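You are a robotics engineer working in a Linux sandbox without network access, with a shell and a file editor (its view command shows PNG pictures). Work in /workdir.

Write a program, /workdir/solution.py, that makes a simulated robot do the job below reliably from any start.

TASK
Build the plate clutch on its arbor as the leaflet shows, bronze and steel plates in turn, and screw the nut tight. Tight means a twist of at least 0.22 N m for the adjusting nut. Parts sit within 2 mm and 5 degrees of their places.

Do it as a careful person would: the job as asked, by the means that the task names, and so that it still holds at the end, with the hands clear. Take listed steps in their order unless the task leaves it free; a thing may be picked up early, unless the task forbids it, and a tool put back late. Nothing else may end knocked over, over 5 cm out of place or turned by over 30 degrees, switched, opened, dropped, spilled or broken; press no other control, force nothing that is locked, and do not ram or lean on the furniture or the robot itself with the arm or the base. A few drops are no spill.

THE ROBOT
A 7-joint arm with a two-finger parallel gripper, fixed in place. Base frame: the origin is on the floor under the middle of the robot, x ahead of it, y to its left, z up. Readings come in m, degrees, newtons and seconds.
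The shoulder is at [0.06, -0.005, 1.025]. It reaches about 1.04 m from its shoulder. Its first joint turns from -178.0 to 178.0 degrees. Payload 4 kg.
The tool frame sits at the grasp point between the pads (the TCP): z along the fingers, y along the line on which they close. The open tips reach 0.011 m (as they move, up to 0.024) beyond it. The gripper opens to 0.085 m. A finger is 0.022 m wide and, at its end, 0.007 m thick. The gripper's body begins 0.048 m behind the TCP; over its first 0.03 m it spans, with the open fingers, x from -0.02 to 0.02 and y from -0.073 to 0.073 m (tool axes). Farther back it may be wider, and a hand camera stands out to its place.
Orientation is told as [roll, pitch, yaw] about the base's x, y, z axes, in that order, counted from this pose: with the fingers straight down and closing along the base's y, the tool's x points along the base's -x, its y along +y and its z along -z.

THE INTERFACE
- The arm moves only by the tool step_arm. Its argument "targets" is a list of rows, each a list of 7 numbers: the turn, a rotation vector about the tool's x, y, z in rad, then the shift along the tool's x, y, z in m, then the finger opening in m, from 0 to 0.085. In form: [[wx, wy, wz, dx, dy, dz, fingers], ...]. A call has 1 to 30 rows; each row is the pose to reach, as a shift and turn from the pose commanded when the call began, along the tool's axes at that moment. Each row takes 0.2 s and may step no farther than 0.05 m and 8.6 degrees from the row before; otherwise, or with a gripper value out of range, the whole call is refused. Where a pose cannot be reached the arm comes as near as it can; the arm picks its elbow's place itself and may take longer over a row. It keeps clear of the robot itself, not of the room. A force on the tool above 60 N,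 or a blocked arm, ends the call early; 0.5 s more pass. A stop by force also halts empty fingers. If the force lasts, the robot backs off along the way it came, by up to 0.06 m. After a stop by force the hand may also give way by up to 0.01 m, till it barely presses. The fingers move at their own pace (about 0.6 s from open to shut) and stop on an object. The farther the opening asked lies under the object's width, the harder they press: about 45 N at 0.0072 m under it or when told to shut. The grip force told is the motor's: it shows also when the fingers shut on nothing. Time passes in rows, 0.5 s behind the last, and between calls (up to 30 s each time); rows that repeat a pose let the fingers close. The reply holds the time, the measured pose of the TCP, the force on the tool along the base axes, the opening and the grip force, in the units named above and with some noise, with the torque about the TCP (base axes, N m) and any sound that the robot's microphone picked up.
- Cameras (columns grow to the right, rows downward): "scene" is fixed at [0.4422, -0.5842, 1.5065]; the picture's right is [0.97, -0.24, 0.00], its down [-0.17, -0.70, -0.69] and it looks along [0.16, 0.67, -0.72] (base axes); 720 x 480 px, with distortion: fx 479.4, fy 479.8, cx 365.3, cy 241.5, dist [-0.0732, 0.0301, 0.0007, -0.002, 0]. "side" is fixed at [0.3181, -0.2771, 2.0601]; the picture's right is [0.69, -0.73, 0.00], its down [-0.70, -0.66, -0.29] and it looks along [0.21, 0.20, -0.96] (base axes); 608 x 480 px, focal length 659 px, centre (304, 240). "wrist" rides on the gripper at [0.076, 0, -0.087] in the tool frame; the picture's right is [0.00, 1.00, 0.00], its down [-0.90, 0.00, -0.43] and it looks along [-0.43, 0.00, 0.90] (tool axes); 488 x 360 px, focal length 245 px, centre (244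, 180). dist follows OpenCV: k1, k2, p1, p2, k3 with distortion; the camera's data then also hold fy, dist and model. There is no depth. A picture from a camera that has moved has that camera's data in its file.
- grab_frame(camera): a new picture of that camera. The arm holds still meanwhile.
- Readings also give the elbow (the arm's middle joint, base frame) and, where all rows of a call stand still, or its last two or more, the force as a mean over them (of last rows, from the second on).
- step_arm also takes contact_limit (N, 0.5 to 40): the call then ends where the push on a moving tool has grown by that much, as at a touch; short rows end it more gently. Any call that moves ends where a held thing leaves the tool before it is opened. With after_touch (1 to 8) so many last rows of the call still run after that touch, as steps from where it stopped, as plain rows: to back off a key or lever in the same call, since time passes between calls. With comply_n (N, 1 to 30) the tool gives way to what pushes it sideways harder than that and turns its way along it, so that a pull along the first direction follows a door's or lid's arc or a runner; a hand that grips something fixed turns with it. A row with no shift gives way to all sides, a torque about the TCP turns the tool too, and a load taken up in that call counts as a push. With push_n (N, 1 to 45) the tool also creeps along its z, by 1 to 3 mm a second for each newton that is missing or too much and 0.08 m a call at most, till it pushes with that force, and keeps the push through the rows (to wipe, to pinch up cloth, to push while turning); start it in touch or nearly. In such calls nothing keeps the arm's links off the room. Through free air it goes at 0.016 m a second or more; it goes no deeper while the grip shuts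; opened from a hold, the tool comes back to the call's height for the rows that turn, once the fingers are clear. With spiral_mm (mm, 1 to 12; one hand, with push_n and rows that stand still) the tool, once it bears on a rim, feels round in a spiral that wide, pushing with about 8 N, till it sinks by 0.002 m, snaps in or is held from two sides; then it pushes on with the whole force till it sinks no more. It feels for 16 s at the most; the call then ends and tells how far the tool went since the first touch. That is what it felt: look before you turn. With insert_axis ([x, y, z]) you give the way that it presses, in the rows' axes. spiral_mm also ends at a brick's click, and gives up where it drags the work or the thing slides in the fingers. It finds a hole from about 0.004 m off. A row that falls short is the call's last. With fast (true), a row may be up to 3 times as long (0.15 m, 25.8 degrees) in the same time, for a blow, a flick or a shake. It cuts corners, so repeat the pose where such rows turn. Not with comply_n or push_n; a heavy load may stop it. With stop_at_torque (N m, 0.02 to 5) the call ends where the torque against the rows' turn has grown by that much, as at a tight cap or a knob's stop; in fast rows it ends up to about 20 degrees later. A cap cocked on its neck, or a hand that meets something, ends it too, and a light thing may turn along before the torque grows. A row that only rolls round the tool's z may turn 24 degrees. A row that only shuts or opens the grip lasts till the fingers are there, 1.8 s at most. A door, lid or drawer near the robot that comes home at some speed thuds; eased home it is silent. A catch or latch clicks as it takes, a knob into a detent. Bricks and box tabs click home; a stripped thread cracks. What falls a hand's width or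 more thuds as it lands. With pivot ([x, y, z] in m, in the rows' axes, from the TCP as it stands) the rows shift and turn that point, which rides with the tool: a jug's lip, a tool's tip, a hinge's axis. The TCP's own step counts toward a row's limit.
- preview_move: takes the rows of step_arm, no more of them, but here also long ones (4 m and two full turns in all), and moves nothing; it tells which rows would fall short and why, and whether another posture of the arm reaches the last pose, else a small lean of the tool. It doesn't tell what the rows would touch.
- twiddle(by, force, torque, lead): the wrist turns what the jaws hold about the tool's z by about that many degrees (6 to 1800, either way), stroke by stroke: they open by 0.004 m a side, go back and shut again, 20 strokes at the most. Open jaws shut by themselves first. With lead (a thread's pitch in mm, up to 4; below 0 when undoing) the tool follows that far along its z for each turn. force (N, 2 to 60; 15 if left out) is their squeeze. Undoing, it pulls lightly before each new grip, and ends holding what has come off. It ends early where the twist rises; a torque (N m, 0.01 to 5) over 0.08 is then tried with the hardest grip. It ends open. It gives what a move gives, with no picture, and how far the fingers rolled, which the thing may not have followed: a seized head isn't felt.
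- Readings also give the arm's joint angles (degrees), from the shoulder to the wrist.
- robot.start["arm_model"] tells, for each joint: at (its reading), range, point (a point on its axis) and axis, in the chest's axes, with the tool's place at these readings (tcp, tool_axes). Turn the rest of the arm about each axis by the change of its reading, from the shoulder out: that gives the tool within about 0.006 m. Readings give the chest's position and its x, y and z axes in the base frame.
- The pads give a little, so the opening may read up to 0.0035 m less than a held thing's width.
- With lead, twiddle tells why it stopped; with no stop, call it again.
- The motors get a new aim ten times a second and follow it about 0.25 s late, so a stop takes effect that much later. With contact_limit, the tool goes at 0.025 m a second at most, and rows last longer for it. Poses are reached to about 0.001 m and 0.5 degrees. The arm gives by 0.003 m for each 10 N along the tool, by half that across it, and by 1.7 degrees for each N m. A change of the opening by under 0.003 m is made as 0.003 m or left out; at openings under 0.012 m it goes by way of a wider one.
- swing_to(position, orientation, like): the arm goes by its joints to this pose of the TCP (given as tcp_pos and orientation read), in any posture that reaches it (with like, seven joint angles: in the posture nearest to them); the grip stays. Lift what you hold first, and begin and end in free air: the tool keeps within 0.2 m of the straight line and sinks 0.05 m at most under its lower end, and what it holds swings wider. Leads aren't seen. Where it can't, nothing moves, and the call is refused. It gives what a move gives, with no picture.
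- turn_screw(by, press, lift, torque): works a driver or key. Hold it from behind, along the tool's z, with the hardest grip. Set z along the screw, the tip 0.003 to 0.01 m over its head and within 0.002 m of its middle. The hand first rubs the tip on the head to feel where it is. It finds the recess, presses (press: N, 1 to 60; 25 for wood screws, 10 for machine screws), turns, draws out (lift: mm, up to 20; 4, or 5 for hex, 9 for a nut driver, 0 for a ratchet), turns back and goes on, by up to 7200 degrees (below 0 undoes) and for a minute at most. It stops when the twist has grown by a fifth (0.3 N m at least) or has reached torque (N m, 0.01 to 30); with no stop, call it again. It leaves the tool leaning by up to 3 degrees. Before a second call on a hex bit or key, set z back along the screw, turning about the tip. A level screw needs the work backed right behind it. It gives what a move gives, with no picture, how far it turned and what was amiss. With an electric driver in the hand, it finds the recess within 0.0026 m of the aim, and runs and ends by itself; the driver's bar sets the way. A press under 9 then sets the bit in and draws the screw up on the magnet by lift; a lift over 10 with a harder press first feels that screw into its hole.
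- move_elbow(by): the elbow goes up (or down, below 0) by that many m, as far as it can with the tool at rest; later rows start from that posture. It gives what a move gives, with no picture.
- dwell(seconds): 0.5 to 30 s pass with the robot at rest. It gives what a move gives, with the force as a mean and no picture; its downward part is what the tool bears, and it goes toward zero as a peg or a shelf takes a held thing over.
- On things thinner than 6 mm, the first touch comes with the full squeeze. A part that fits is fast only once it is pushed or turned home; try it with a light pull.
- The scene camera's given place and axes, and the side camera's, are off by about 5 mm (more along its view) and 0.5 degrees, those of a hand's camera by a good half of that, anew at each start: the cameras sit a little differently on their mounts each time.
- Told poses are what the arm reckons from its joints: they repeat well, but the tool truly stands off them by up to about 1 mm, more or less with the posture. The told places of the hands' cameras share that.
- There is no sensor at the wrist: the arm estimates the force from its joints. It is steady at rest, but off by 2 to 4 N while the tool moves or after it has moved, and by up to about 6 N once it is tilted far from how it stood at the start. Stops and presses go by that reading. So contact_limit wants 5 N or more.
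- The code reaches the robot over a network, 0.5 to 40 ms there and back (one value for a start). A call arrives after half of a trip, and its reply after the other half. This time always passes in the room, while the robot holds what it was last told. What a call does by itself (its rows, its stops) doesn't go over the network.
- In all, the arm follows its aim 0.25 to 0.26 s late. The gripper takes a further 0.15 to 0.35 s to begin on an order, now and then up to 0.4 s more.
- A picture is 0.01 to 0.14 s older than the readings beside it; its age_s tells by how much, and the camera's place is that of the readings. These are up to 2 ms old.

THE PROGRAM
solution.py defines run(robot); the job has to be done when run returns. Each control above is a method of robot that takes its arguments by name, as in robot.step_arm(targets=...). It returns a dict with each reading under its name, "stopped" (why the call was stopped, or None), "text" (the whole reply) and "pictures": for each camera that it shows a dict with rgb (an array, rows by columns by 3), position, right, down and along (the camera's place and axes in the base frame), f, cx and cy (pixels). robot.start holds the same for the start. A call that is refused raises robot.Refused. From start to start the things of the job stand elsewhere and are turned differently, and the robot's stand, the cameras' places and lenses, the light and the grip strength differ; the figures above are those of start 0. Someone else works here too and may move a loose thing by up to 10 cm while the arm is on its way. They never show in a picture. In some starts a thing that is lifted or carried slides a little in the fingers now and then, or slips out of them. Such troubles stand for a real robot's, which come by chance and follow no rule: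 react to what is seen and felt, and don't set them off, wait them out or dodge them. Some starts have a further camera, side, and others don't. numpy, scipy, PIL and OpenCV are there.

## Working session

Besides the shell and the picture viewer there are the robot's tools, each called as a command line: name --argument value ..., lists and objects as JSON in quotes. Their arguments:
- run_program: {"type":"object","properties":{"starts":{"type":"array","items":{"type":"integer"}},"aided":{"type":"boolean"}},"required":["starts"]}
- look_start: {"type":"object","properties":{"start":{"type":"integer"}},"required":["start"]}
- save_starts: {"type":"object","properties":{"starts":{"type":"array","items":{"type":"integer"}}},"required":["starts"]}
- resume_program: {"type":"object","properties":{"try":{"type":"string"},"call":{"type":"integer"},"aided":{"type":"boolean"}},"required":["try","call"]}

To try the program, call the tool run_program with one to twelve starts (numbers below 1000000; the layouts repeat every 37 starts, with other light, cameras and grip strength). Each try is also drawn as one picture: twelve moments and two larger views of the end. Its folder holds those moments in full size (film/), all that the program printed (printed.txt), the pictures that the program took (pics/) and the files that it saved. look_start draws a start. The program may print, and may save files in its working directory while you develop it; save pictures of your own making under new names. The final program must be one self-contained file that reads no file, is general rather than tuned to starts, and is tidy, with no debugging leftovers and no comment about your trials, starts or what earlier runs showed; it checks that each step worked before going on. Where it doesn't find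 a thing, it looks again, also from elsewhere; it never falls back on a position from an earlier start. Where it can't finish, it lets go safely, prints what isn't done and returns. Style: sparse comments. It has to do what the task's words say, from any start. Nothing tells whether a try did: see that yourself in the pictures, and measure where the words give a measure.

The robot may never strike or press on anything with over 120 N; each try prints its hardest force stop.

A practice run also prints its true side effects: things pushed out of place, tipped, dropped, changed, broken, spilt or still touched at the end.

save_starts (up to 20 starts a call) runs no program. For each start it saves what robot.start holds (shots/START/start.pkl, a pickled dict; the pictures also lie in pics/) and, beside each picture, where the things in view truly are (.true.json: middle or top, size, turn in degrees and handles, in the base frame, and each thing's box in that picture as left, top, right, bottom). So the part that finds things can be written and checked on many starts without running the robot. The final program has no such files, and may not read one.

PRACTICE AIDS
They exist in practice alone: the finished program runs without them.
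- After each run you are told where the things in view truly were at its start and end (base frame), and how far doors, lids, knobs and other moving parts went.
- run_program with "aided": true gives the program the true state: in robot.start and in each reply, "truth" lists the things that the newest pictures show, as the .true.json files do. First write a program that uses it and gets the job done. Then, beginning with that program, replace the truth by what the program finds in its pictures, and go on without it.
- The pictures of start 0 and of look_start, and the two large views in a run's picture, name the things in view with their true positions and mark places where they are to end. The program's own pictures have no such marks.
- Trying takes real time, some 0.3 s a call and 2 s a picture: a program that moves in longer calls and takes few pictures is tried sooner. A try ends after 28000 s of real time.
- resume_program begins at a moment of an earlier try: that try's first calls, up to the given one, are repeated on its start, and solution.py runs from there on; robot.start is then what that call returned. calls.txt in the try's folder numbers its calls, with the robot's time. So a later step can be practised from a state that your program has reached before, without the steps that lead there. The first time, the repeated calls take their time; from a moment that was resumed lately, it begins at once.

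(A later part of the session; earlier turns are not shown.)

run_program --starts '[1000,1001,1002,1003,1004,1005,1006,1007,1008,1009,1010,1011]'

```text
start 1000: the program ran to its end; ended at 876 s after 674 calls; force stops 0; side effects: none; picture: runs/058_start1000/film.png
truly, at the start (base frame, m): clutch washer middle [0.588, 0.33, 0.761], turned -90.0 degrees; clutch drum middle [0.612, 0.059, 0.762], turned -83.0 degrees; clutch hub middle [0.58, 0.394, 0.756], turned -139.0 degrees; bronze clutch plate middle [0.68, 0.35, 0.761], turned -90.0 degrees; steel clutch plate middle [0.68, -0.14, 0.761], turned -73.0 degrees; bronze clutch plate middle [0.68, 0.258, 0.761], turned -68.0 degrees; steel clutch plate middle [0.68, -0.225, 0.761], turned -39.0 degrees; bronze clutch plate middle [0.772, 0.35, 0.761], turned -46.0 degrees; steel clutch plate middle [0.77, -0.14, 0.761], turned -5.0 degrees; bronze clutch plate middle [0.772, 0.258, 0.761], turned -24.0 degrees; pressure plate middle [0.578, 0.175, 0.745], turned -139.0 degrees; thrust collar middle [0.77, -0.225, 0.761], turned -90.0 degrees; adjusting nut middle [0.744, -0.062, 0.747], turned 138.0 degrees
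truly, at the end (base frame, m): clutch washer middle [0.725, 0.06, 0.764], turned -91.0 degrees; clutch drum middle [0.725, 0.06, 0.788], turned -91.0 degrees; clutch hub middle [0.725, 0.06, 0.794], turned -150.0 degrees; bronze clutch plate middle [0.725, 0.059, 0.788], turned -91.0 degrees; steel clutch plate middle [0.725, 0.06, 0.784], turned -90.0 degrees; bronze clutch plate middle [0.725, 0.06, 0.78], turned -91.0 degrees; steel clutch plate middle [0.725, 0.06, 0.792], turned -30.0 degrees; bronze clutch plate middle [0.725, 0.06, 0.804], turned -91.0 degrees; steel clutch plate middle [0.725, 0.06, 0.8], turned -30.0 degrees; bronze clutch plate middle [0.725, 0.06, 0.796], turned -1.0 degrees; pressure plate middle [0.725, 0.06, 0.811], turned -151.0 degrees; thrust collar middle [0.724, 0.06, 0.819], turned -90.0 degrees; adjusting nut middle [0.725, 0.06, 0.828], turned 27.0 degrees; clutch leaflet middle [1.021, 0.126, 0.873], turned -78.0 degrees
Stopped: the nut could not be shown to be tight. Not done: adjusting nut.

start 1001: the program ran to its end; ended at 765 s after 537 calls; force stops 0; side effects: none; picture: runs/058_start1001/film.png
truly, at the start (base frame, m): clutch washer middle [0.488, 0.23, 0.761], turned -90.0 degrees; clutch drum middle [0.517, -0.028, 0.762], turned -18.0 degrees; clutch hub middle [0.702, -0.087, 0.756], turned -33.0 degrees; bronze clutch plate middle [0.58, 0.25, 0.761], turned -90.0 degrees; steel clutch plate middle [0.58, -0.24, 0.761], turned -73.0 degrees; bronze clutch plate middle [0.58, 0.158, 0.761], turned -68.0 degrees; steel clutch plate middle [0.58, -0.325, 0.761], turned -39.0 degrees; bronze clutch plate middle [0.672, 0.25, 0.761], turned -46.0 degrees; steel clutch plate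 middle [0.67, -0.24, 0.761], turned -5.0 degrees; bronze clutch plate middle [0.672, 0.158, 0.761], turned -24.0 degrees; pressure plate middle [0.557, -0.377, 0.745], turned 161.0 degrees; thrust collar middle [0.67, -0.325, 0.761], turned -90.0 degrees; adjusting nut middle [0.502, -0.143, 0.747], turned 128.0 degrees
truly, at the end (base frame, m): clutch washer middle [0.625, -0.04, 0.764], turned -87.0 degrees; clutch drum middle [0.625, -0.04, 0.788], turned -90.0 degrees; clutch hub middle [0.625, -0.04, 0.794], turned -30.0 degrees; bronze clutch plate middle [0.626, -0.04, 0.788], turned -90.0 degrees; steel clutch plate middle [0.625, -0.04, 0.784], turned -90.0 degrees; bronze clutch plate middle [0.624, -0.041, 0.78], turned -90.0 degrees; steel clutch plate middle [0.626, -0.04, 0.792], turned -30.0 degrees; bronze clutch plate middle [0.626, -0.04, 0.804], turned -90.0 degrees; steel clutch plate middle [0.626, -0.04, 0.8], turned -30.0 degrees; bronze clutch plate middle [0.625, -0.04, 0.796], turned 0.0 degrees; pressure plate middle [0.626, -0.04, 0.811], turned -89.0 degrees; thrust collar middle [0.625, -0.041, 0.818], turned -91.0 degrees; adjusting nut middle [0.625, -0.04, 0.828], turned 8.0 degrees; clutch leaflet middle [0.926, -0.005, 0.873], turned -100.0 degrees
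The clutch is built and its nut is tight.

start 1002: the program ran to its end; ended at 642 s after 453 calls; force stops 0; side effects: none; picture: runs/058_start1002/film.png
truly, at the start (base frame, m): clutch washer middle [0.488, 0.18, 0.761], turned -90.0 degrees; clutch drum middle [0.705, -0.059, 0.762], turned 118.0 degrees; clutch hub middle [0.568, -0.224, 0.756], turned -102.0 degrees; bronze clutch plate middle [0.58, 0.2, 0.761], turned -90.0 degrees; steel clutch plate middle [0.58, -0.29, 0.761], turned -73.0 degrees; bronze clutch plate middle [0.58, 0.108, 0.761], turned -68.0 degrees; steel clutch plate middle [0.58, -0.375, 0.761], turned -39.0 degrees; bronze clutch plate middle [0.672, 0.2, 0.761], turned -46.0 degrees; steel clutch plate middle [0.67, -0.29, 0.761], turned -5.0 degrees; bronze clutch plate middle [0.672, 0.108, 0.761], turned -24.0 degrees; pressure plate middle [0.521, -0.062, 0.745], turned -105.0 degrees; thrust collar middle [0.67, -0.375, 0.761], turned -90.0 degrees; adjusting nut middle [0.522, -0.464, 0.747], turned 63.0 degrees
truly, at the end (base frame, m): clutch washer middle [0.625, -0.09, 0.764], turned -90.0 degrees; clutch drum middle [0.625, -0.09, 0.788], turned 90.0 degrees; clutch hub middle [0.625, -0.09, 0.794], turned -90.0 degrees; bronze clutch plate middle [0.625, -0.089, 0.788], turned -91.0 degrees; steel clutch plate middle [0.625, -0.09, 0.784], turned -91.0 degrees; bronze clutch plate middle [0.625, -0.089, 0.78], turned -90.0 degrees; steel clutch plate middle [0.625, -0.09, 0.792], turned -30.0 degrees; bronze clutch plate middle [0.624, -0.09, 0.804], turned -90.0 degrees; steel clutch plate middle [0.625, -0.09, 0.8], turned -30.0 degrees; bronze clutch plate middle [0.625,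 -0.09, 0.796], turned 0.0 degrees; pressure plate middle [0.625, -0.09, 0.811], turned -90.0 degrees; thrust collar middle [0.625, -0.091, 0.818], turned -91.0 degrees; adjusting nut middle [0.625, -0.09, 0.828], turned -91.0 degrees; clutch leaflet middle [0.92, -0.056, 0.873], turned -98.0 degrees
The clutch is built and its nut is tight.

start 1003: the program ran to its end; ended at 782 s after 557 calls; force stops 0; side effects: none; picture: runs/058_start1003/film.png
truly, at the start (base frame, m): clutch washer middle [0.538, 0.28, 0.761], turned -90.0 degrees; clutch drum middle [0.555, 0.118, 0.762], turned -72.0 degrees; clutch hub middle [0.805, 0.179, 0.756], turned 61.0 degrees; bronze clutch plate middle [0.63, 0.3, 0.761], turned -90.0 degrees; steel clutch plate middle [0.63, -0.19, 0.761], turned -73.0 degrees; bronze clutch plate middle [0.63, 0.208, 0.761], turned -68.0 degrees; steel clutch plate middle [0.63, -0.275, 0.761], turned -39.0 degrees; bronze clutch plate middle [0.722, 0.3, 0.761], turned -46.0 degrees; steel clutch plate middle [0.72, -0.19, 0.761], turned -5.0 degrees; bronze clutch plate middle [0.722, 0.208, 0.761], turned -24.0 degrees; pressure plate middle [0.524, -0.238, 0.745], turned 31.0 degrees; thrust collar middle [0.72, -0.275, 0.761], turned -90.0 degrees; adjusting nut middle [0.759, -0.102, 0.747], turned -54.0 degrees
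truly, at the end (base frame, m): clutch washer middle [0.675, 0.01, 0.764], turned -90.0 degrees; clutch drum middle [0.675, 0.01, 0.788], turned -90.0 degrees; clutch hub middle [0.675, 0.01, 0.794], turned 90.0 degrees; bronze clutch plate middle [0.676, 0.01, 0.788], turned -90.0 degrees; steel clutch plate middle [0.675, 0.01, 0.784], turned -89.0 degrees; bronze clutch plate middle [0.675, 0.01, 0.78], turned -90.0 degrees; steel clutch plate middle [0.675, 0.01, 0.792], turned -30.0 degrees; bronze clutch plate middle [0.675, 0.009, 0.804], turned -90.0 degrees; steel clutch plate middle [0.675, 0.01, 0.8], turned -30.0 degrees; bronze clutch plate middle [0.675, 0.01, 0.796], turned 0.0 degrees; pressure plate middle [0.675, 0.01, 0.811], turned 30.0 degrees; thrust collar middle [0.675, 0.009, 0.818], turned -91.0 degrees; adjusting nut middle [0.675, 0.01, 0.828], turned -171.0 degrees; clutch leaflet middle [0.953, 0.126, 0.873], turned -91.0 degrees
The clutch is built and its nut is tight.

start 1004: the program ran to its end; ended at 646 s after 454 calls; force stops 0; side effects: none; picture: runs/058_start1004/film.png
truly, at the start (base frame, m): clutch washer middle [0.438, 0.33, 0.761], turned -90.0 degrees; clutch drum middle [0.538, -0.062, 0.762], turned 95.0 degrees; clutch hub middle [0.58, 0.134, 0.756], turned 63.0 degrees; bronze clutch plate middle [0.53, 0.35, 0.761], turned -90.0 degrees; steel clutch plate middle [0.53, -0.14, 0.761], turned -73.0 degrees; bronze clutch plate middle [0.53, 0.258, 0.761], turned -68.0 degrees; steel clutch plate middle [0.53, -0.225, 0.761], turned -39.0 degrees; bronze clutch plate middle [0.622, 0.35, 0.761], turned -46.0 degrees; steel clutch plate middle [0.62, -0.14, 0.761], turned -5.0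 degrees; bronze clutch plate middle [0.622, 0.258, 0.761], turned -24.0 degrees; pressure plate middle [0.508, 0.074, 0.745], turned 150.0 degrees; thrust collar middle [0.62, -0.225, 0.761], turned -90.0 degrees; adjusting nut middle [0.434, -0.272, 0.747], turned -116.0 degrees
truly, at the end (base frame, m): clutch washer middle [0.575, 0.06, 0.764], turned -90.0 degrees; clutch drum middle [0.575, 0.06, 0.788], turned 90.0 degrees; clutch hub middle [0.575, 0.06, 0.794], turned 150.0 degrees; bronze clutch plate middle [0.575, 0.061, 0.788], turned -90.0 degrees; steel clutch plate middle [0.575, 0.06, 0.784], turned -90.0 degrees; bronze clutch plate middle [0.575, 0.06, 0.78], turned -90.0 degrees; steel clutch plate middle [0.575, 0.06, 0.792], turned -30.0 degrees; bronze clutch plate middle [0.574, 0.061, 0.804], turned -90.0 degrees; steel clutch plate middle [0.575, 0.06, 0.8], turned -30.0 degrees; bronze clutch plate middle [0.575, 0.06, 0.796], turned -91.0 degrees; pressure plate middle [0.575, 0.06, 0.811], turned 150.0 degrees; thrust collar middle [0.575, 0.06, 0.818], turned -90.0 degrees; adjusting nut middle [0.575, 0.06, 0.828], turned 92.0 degrees; clutch leaflet middle [0.818, 0.073, 0.873], turned -91.0 degrees
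The clutch is built and its nut is tight.

start 1005: the program ran to its end; ended at 947 s after 644 calls; force stops 0; side effects: none; picture: runs/058_start1005/film.png
truly, at the start (base frame, m): clutch washer middle [0.588, 0.18, 0.761], turned -90.0 degrees; clutch drum middle [0.564, -0.002, 0.762], turned 68.0 degrees; clutch hub middle [0.551, -0.106, 0.756], turned 122.0 degrees; bronze clutch plate middle [0.68, 0.2, 0.761], turned -90.0 degrees; steel clutch plate middle [0.68, -0.29, 0.761], turned -73.0 degrees; bronze clutch plate middle [0.68, 0.108, 0.761], turned -68.0 degrees; steel clutch plate middle [0.68, -0.375, 0.761], turned -39.0 degrees; bronze clutch plate middle [0.772, 0.2, 0.761], turned -46.0 degrees; steel clutch plate middle [0.77, -0.29, 0.761], turned -5.0 degrees; bronze clutch plate middle [0.772, 0.108, 0.761], turned -24.0 degrees; pressure plate middle [0.622, -0.397, 0.745], turned -72.0 degrees; thrust collar middle [0.77, -0.375, 0.761], turned -90.0 degrees; adjusting nut middle [0.728, -0.182, 0.747], turned 18.0 degrees
truly, at the end (base frame, m): clutch washer middle [0.725, -0.09, 0.764], turned -88.0 degrees; clutch drum middle [0.725, -0.09, 0.788], turned 90.0 degrees; clutch hub middle [0.725, -0.09, 0.794], turned 150.0 degrees; bronze clutch plate middle [0.726, -0.09, 0.788], turned -90.0 degrees; steel clutch plate middle [0.725, -0.09, 0.784], turned -90.0 degrees; bronze clutch plate middle [0.726, -0.09, 0.78], turned -90.0 degrees; steel clutch plate middle [0.725, -0.09, 0.792], turned -31.0 degrees; bronze clutch plate middle [0.725, -0.09, 0.804], turned -1.0 degrees; steel clutch plate middle [0.726, -0.09, 0.8], turned 30.0 degrees; bronze clutch plate middle [0.726, -0.09,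 0.796], turned 0.0 degrees; pressure plate middle [0.725, -0.09, 0.811], turned -32.0 degrees; thrust collar middle [0.725, -0.09, 0.818], turned -76.0 degrees; adjusting nut middle [0.725, -0.09, 0.828], turned -152.0 degrees; clutch leaflet middle [0.993, 0.007, 0.873], turned -107.0 degrees
hub: it slipped out of the fingers
bronze plate: it slipped out of the fingers
pressure plate: the fingers missed it
The clutch is built and its nut is tight.

start 1006: the program ran to its end; ended at 695 s after 487 calls; force stops 0; side effects: none; picture: runs/058_start1006/film.png
truly, at the start (base frame, m): clutch washer middle [0.488, 0.33, 0.761], turned -90.0 degrees; clutch drum middle [0.529, 0.143, 0.762], turned -14.0 degrees; clutch hub middle [0.725, -0.155, 0.756], turned 1.0 degrees; bronze clutch plate middle [0.58, 0.35, 0.761], turned -90.0 degrees; steel clutch plate middle [0.58, -0.14, 0.761], turned -73.0 degrees; bronze clutch plate middle [0.58, 0.258, 0.761], turned -68.0 degrees; steel clutch plate middle [0.58, -0.225, 0.761], turned -39.0 degrees; bronze clutch plate middle [0.672, 0.35, 0.761], turned -46.0 degrees; steel clutch plate middle [0.67, -0.14, 0.761], turned -5.0 degrees; bronze clutch plate middle [0.672, 0.258, 0.761], turned -24.0 degrees; pressure plate middle [0.503, -0.057, 0.745], turned 63.0 degrees; thrust collar middle [0.67, -0.225, 0.761], turned -90.0 degrees; adjusting nut middle [0.615, -0.059, 0.747], turned 129.0 degrees
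truly, at the end (base frame, m): clutch washer middle [0.625, 0.06, 0.764], turned -90.0 degrees; clutch drum middle [0.625, 0.06, 0.788], turned 0.0 degrees; clutch hub middle [0.625, 0.06, 0.794], turned -30.0 degrees; bronze clutch plate middle [0.626, 0.06, 0.788], turned -91.0 degrees; steel clutch plate middle [0.625, 0.06, 0.784], turned -90.0 degrees; bronze clutch plate middle [0.625, 0.06, 0.78], turned -90.0 degrees; steel clutch plate middle [0.625, 0.06, 0.792], turned -31.0 degrees; bronze clutch plate middle [0.625, 0.06, 0.804], turned -90.0 degrees; steel clutch plate middle [0.625, 0.06, 0.8], turned -91.0 degrees; bronze clutch plate middle [0.626, 0.06, 0.796], turned -1.0 degrees; pressure plate middle [0.626, 0.06, 0.811], turned 90.0 degrees; thrust collar middle [0.625, 0.06, 0.818], turned -90.0 degrees; adjusting nut middle [0.625, 0.06, 0.828], turned 8.0 degrees; clutch leaflet middle [0.902, 0.014, 0.873], turned -106.0 degrees
The clutch is built and its nut is tight.

start 1007: the program ran to its end; ended at 1029 s after 677 calls; force stops 0; side effects: none; picture: runs/058_start1007/film.png
truly, at the start (base frame, m): clutch washer middle [0.588, 0.13, 0.761], turned -90.0 degrees; clutch drum middle [0.759, -0.048, 0.762], turned 33.0 degrees; clutch hub middle [0.569, -0.048, 0.756], turned -7.0 degrees; bronze clutch plate middle [0.68, 0.15, 0.761], turned -90.0 degrees; steel clutch plate middle [0.68, -0.34, 0.761], turned -73.0 degrees; bronze clutch plate middle [0.68, 0.058, 0.761], turned -68.0 degrees; steel clutch plate middle [0.68, -0.425, 0.761], turned -39.0 degrees; bronze clutch plate middle [0.772, 0.15, 0.761], turned -46.0 degrees; steel clutch plate middle [0.77, -0.34, 0.761], turned -5.0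 degrees; bronze clutch plate middle [0.772, 0.058, 0.761], turned -24.0 degrees; pressure plate middle [0.63, -0.156, 0.745], turned 102.0 degrees; thrust collar middle [0.77, -0.425, 0.761], turned -90.0 degrees; adjusting nut middle [0.613, -0.246, 0.747], turned 166.0 degrees
truly, at the end (base frame, m): clutch washer middle [0.725, -0.14, 0.764], turned -90.0 degrees; clutch drum middle [0.725, -0.14, 0.788], turned 90.0 degrees; clutch hub middle [0.725, -0.14, 0.794], turned -31.0 degrees; bronze clutch plate middle [0.725, -0.14, 0.804], turned 180.0 degrees; steel clutch plate middle [0.725, -0.14, 0.784], turned -91.0 degrees; bronze clutch plate middle [0.726, -0.14, 0.78], turned -90.0 degrees; steel clutch plate middle [0.725, -0.14, 0.8], turned -31.0 degrees; bronze clutch plate middle [0.725, -0.14, 0.788], turned -90.0 degrees; steel clutch plate middle [0.725, -0.14, 0.792], turned 29.0 degrees; bronze clutch plate middle [0.726, -0.14, 0.796], turned -91.0 degrees; pressure plate middle [0.726, -0.14, 0.811], turned -31.0 degrees; thrust collar middle [0.725, -0.14, 0.819], turned -77.0 degrees; adjusting nut middle [0.725, -0.14, 0.828], turned 35.0 degrees; clutch leaflet middle [0.965, -0.149, 0.873], turned -84.0 degrees
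bronze plate: it slipped out of the fingers
steel plate: it slipped out of the fingers
steel plate: it slipped out of the fingers
steel plate: it slipped out of the fingers
pressure plate: it slipped out of the fingers
The clutch is built and its nut is tight.

start 1008: the program ran to its end; ended at 700 s after 492 calls; force stops 0; side effects: none; picture: runs/058_start1008/film.png
truly, at the start (base frame, m): clutch washer middle [0.538, 0.23, 0.761], turned -90.0 degrees; clutch drum middle [0.787, -0.043, 0.762], turned 67.0 degrees; clutch hub middle [0.586, 0.038, 0.756], turned -39.0 degrees; bronze clutch plate middle [0.63, 0.25, 0.761], turned -90.0 degrees; steel clutch plate middle [0.63, -0.24, 0.761], turned -73.0 degrees; bronze clutch plate middle [0.63, 0.158, 0.761], turned -68.0 degrees; steel clutch plate middle [0.63, -0.325, 0.761], turned -39.0 degrees; bronze clutch plate middle [0.722, 0.25, 0.761], turned -46.0 degrees; steel clutch plate middle [0.72, -0.24, 0.761], turned -5.0 degrees; bronze clutch plate middle [0.722, 0.158, 0.761], turned -24.0 degrees; pressure plate middle [0.641, -0.124, 0.745], turned -60.0 degrees; thrust collar middle [0.72, -0.325, 0.761], turned -90.0 degrees; adjusting nut middle [0.528, -0.336, 0.747], turned 6.0 degrees
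truly, at the end (base frame, m): clutch washer middle [0.675, -0.04, 0.764], turned -90.0 degrees; clutch drum middle [0.675, -0.04, 0.788], turned 89.0 degrees; clutch hub middle [0.675, -0.04, 0.794], turned -30.0 degrees; bronze clutch plate middle [0.676, -0.04, 0.788], turned -91.0 degrees; steel clutch plate middle [0.675, -0.04, 0.784], turned -90.0 degrees; bronze clutch plate middle [0.675, -0.04, 0.78], turned -91.0 degrees; steel clutch plate middle [0.675, -0.041, 0.792], turned -30.0 degrees; bronze clutch plate middle [0.675, -0.04, 0.804], turned -91.0 degrees; steel clutch plate middle [0.675, -0.041, 0.8], turned -30.0 degrees; bronze clutch plate middle [0.675, -0.04, 0.796], turned 0.0 degrees; pressure plate middle [0.676, -0.04, 0.811], turned 30.0 degrees; thrust collar middle [0.676, -0.04, 0.818], turned -91.0 degrees; adjusting nut middle [0.675, -0.04, 0.828], turned -124.0 degrees; clutch leaflet middle [0.985, -0.083, 0.873], turned -100.0 degrees
The clutch is built and its nut is tight.

start 1009: the program ran to its end; ended at 794 s after 542 calls; force stops 0; side effects: none; picture: runs/058_start1009/film.png
truly, at the start (base frame, m): clutch washer middle [0.438, 0.13, 0.761], turned -90.0 degrees; clutch drum middle [0.418, -0.211, 0.762], turned 156.0 degrees; clutch hub middle [0.719, 0.038, 0.756], turned 165.0 degrees; bronze clutch plate middle [0.53, 0.15, 0.761], turned -90.0 degrees; steel clutch plate middle [0.53, -0.34, 0.761], turned -73.0 degrees; bronze clutch plate middle [0.53, 0.058, 0.761], turned -68.0 degrees; steel clutch plate middle [0.53, -0.425, 0.761], turned -39.0 degrees; bronze clutch plate middle [0.622, 0.15, 0.761], turned -46.0 degrees; steel clutch plate middle [0.62, -0.34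, 0.761], turned -5.0 degrees; bronze clutch plate middle [0.622, 0.058, 0.761], turned -24.0 degrees; pressure plate middle [0.553, -0.033, 0.745], turned -89.0 degrees; thrust collar middle [0.62, -0.425, 0.761], turned -90.0 degrees; adjusting nut middle [0.694, -0.42, 0.747], turned 93.0 degrees
truly, at the end (base frame, m): clutch washer middle [0.575, -0.14, 0.764], turned -91.0 degrees; clutch drum middle [0.575, -0.14, 0.788], turned 179.0 degrees; clutch hub middle [0.575, -0.14, 0.794], turned 150.0 degrees; bronze clutch plate middle [0.575, -0.14, 0.788], turned -91.0 degrees; steel clutch plate middle [0.575, -0.141, 0.784], turned -90.0 degrees; bronze clutch plate middle [0.575, -0.141, 0.78], turned -91.0 degrees; steel clutch plate middle [0.575, -0.14, 0.792], turned -31.0 degrees; bronze clutch plate middle [0.575, -0.14, 0.804], turned -91.0 degrees; steel clutch plate middle [0.575, -0.14, 0.8], turned -30.0 degrees; bronze clutch plate middle [0.576, -0.14, 0.796], turned -1.0 degrees; pressure plate middle [0.575, -0.141, 0.811], turned -90.0 degrees; thrust collar middle [0.575, -0.141, 0.818], turned -91.0 degrees; adjusting nut middle [0.575, -0.14, 0.828], turned -28.0 degrees; clutch leaflet middle [0.866, -0.204, 0.873], turned -84.0 degrees
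drum: the fingers missed it
The clutch is built and its nut is tight.

start 1010: the program ran to its end; ended at 724 s after 524 calls; force stops 0; side effects: none; picture: runs/058_start1010/film.png
truly, at the start (base frame, m): clutch washer middle [0.538, 0.18, 0.761], turned -90.0 degrees; clutch drum middle [0.541, -0.162, 0.762], turned -122.0 degrees; clutch hub middle [0.621, 0.031, 0.756], turned 178.0 degrees; bronze clutch plate middle [0.63, 0.2, 0.761], turned -90.0 degrees; steel clutch plate middle [0.63, -0.29, 0.761], turned -73.0 degrees; bronze clutch plate middle [0.63, 0.108, 0.761], turned -68.0 degrees; steel clutch plate middle [0.63, -0.375, 0.761], turned -39.0 degrees; bronze clutch plate middle [0.722, 0.2, 0.761], turned -46.0 degrees; steel clutch plate middle [0.72, -0.29, 0.761], turned -5.0 degrees; bronze clutch plate middle [0.722, 0.108, 0.761], turned -24.0 degrees; pressure plate middle [0.498, -0.046, 0.745], turned -47.0 degrees; thrust collar middle [0.72, -0.375, 0.761], turned -90.0 degrees; adjusting nut middle [0.548, -0.265, 0.747], turned 159.0 degrees
truly, at the end (base frame, m): clutch washer middle [0.675, -0.09, 0.764], turned -90.0 degrees; clutch drum middle [0.675, -0.09, 0.788], turned 180.0 degrees; clutch hub middle [0.675, -0.09, 0.794], turned 150.0 degrees; bronze clutch plate middle [0.675, -0.09, 0.788], turned -90.0 degrees; steel clutch plate middle [0.675, -0.09, 0.784], turned -90.0 degrees; bronze clutch plate middle [0.675, -0.09, 0.78], turned -90.0 degrees; steel clutch plate middle [0.675, -0.09, 0.792], turned -29.0 degrees; bronze clutch plate middle [0.676, -0.09, 0.804], turned -91.0 degrees; steel clutch plate middle [0.675, -0.09, 0.8], turned 31.0 degrees; bronze clutch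 plate middle [0.675, -0.09, 0.796], turned -90.0 degrees; pressure plate middle [0.676, -0.09, 0.811], turned -91.0 degrees; thrust collar middle [0.675, -0.09, 0.818], turned -90.0 degrees; adjusting nut middle [0.675, -0.09, 0.828], turned 39.0 degrees; clutch leaflet middle [0.894, -0.027, 0.873], turned -86.0 degrees
The clutch is built and its nut is tight.

start 1011: the program ran to its end; ended at 722 s after 514 calls; force stops 0; side effects: none; picture: runs/058_start1011/film.png
truly, at the start (base frame, m): clutch washer middle [0.538, 0.13, 0.761], turned -90.0 degrees; clutch drum middle [0.646, -0.222, 0.762], turned -55.0 degrees; clutch hub middle [0.556, -0.058, 0.756], turned 22.0 degrees; bronze clutch plate middle [0.63, 0.15, 0.761], turned -90.0 degrees; steel clutch plate middle [0.63, -0.34, 0.761], turned -73.0 degrees; bronze clutch plate middle [0.63, 0.058, 0.761], turned -68.0 degrees; steel clutch plate middle [0.63, -0.425, 0.761], turned -39.0 degrees; bronze clutch plate middle [0.722, 0.15, 0.761], turned -46.0 degrees; steel clutch plate middle [0.72, -0.34, 0.761], turned -5.0 degrees; bronze clutch plate middle [0.722, 0.058, 0.761], turned -24.0 degrees; pressure plate middle [0.897, -0.34, 0.745], turned -135.0 degrees; thrust collar middle [0.72, -0.425, 0.761], turned -90.0 degrees; adjusting nut middle [0.513, -0.436, 0.747], turned -121.0 degrees
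truly, at the end (base frame, m): clutch washer middle [0.675, -0.14, 0.764], turned -90.0 degrees; clutch drum middle [0.675, -0.14, 0.788], turned 0.0 degrees; clutch hub middle [0.675, -0.14, 0.794], turned 30.0 degrees; bronze clutch plate middle [0.676, -0.14, 0.788], turned -90.0 degrees; steel clutch plate middle [0.675, -0.14, 0.784], turned -90.0 degrees; bronze clutch plate middle [0.675, -0.141, 0.78], turned -90.0 degrees; steel clutch plate middle [0.675, -0.14, 0.792], turned -30.0 degrees; bronze clutch plate middle [0.676, -0.14, 0.804], turned -91.0 degrees; steel clutch plate middle [0.675, -0.14, 0.8], turned 29.0 degrees; bronze clutch plate middle [0.675, -0.14, 0.796], turned -1.0 degrees; pressure plate middle [0.676, -0.14, 0.811], turned -150.0 degrees; thrust collar middle [0.675, -0.14, 0.818], turned -75.0 degrees; adjusting nut middle [0.675, -0.14, 0.828], turned 92.0 degrees; clutch leaflet middle [0.947, -0.026, 0.873], turned -84.0 degrees
The clutch is built and its nut is tight.
```

```bash
cd /workdir; ls; md5sum solution.py v/final1.py; wc -l src/* solution.py; ls -d 058*
```

```text
cal.pkl
cal0.py
dev.py
e.py
e1.py
e2.py
e3.py
e4.py
ed.py
ex1.py
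ex2.py
geo.py
inj.py
inj2.py
lg.py
lib0.py
m1.py
m2.py
m3.py
mk.sh
mkr.py
pics
runs
sh.py
shots
show.py
solution.py
src
start0
t1.py
t10.py
t11.py
t12.py
t13.py
t14.pkl
t14.py
t15.py
t16.py
t17.py
t18.py
t19.py
t2.py
t20.py
t21.py
t22.py
t23.py
t24.py
t25.py
t26.py
t27.py
t28.py
t29.py
t3.py
t30.py
t31.py
t32.py
t4.py
t5.py
t6.py
t7.py
t8.py
t9.py
tail_i.py
tail_log.py
tail_r.py
tail_survey.py
tail_t.py
v
be49478b8d5cbada2144f3a02a7aec1c  solution.py
be49478b8d5cbada2144f3a02a7aec1c  v/final1.py
    80 src/a_head.py
   198 src/b_shape.py
   135 src/c_view.py
   220 src/d_find.py
   196 src/e_plan.py
   147 src/f_arm.py
   488 src/g_job.py
    11 src/h_run.py
  1475 solution.py
  2950 totalls: cannot access '058*': No such file or directory
```

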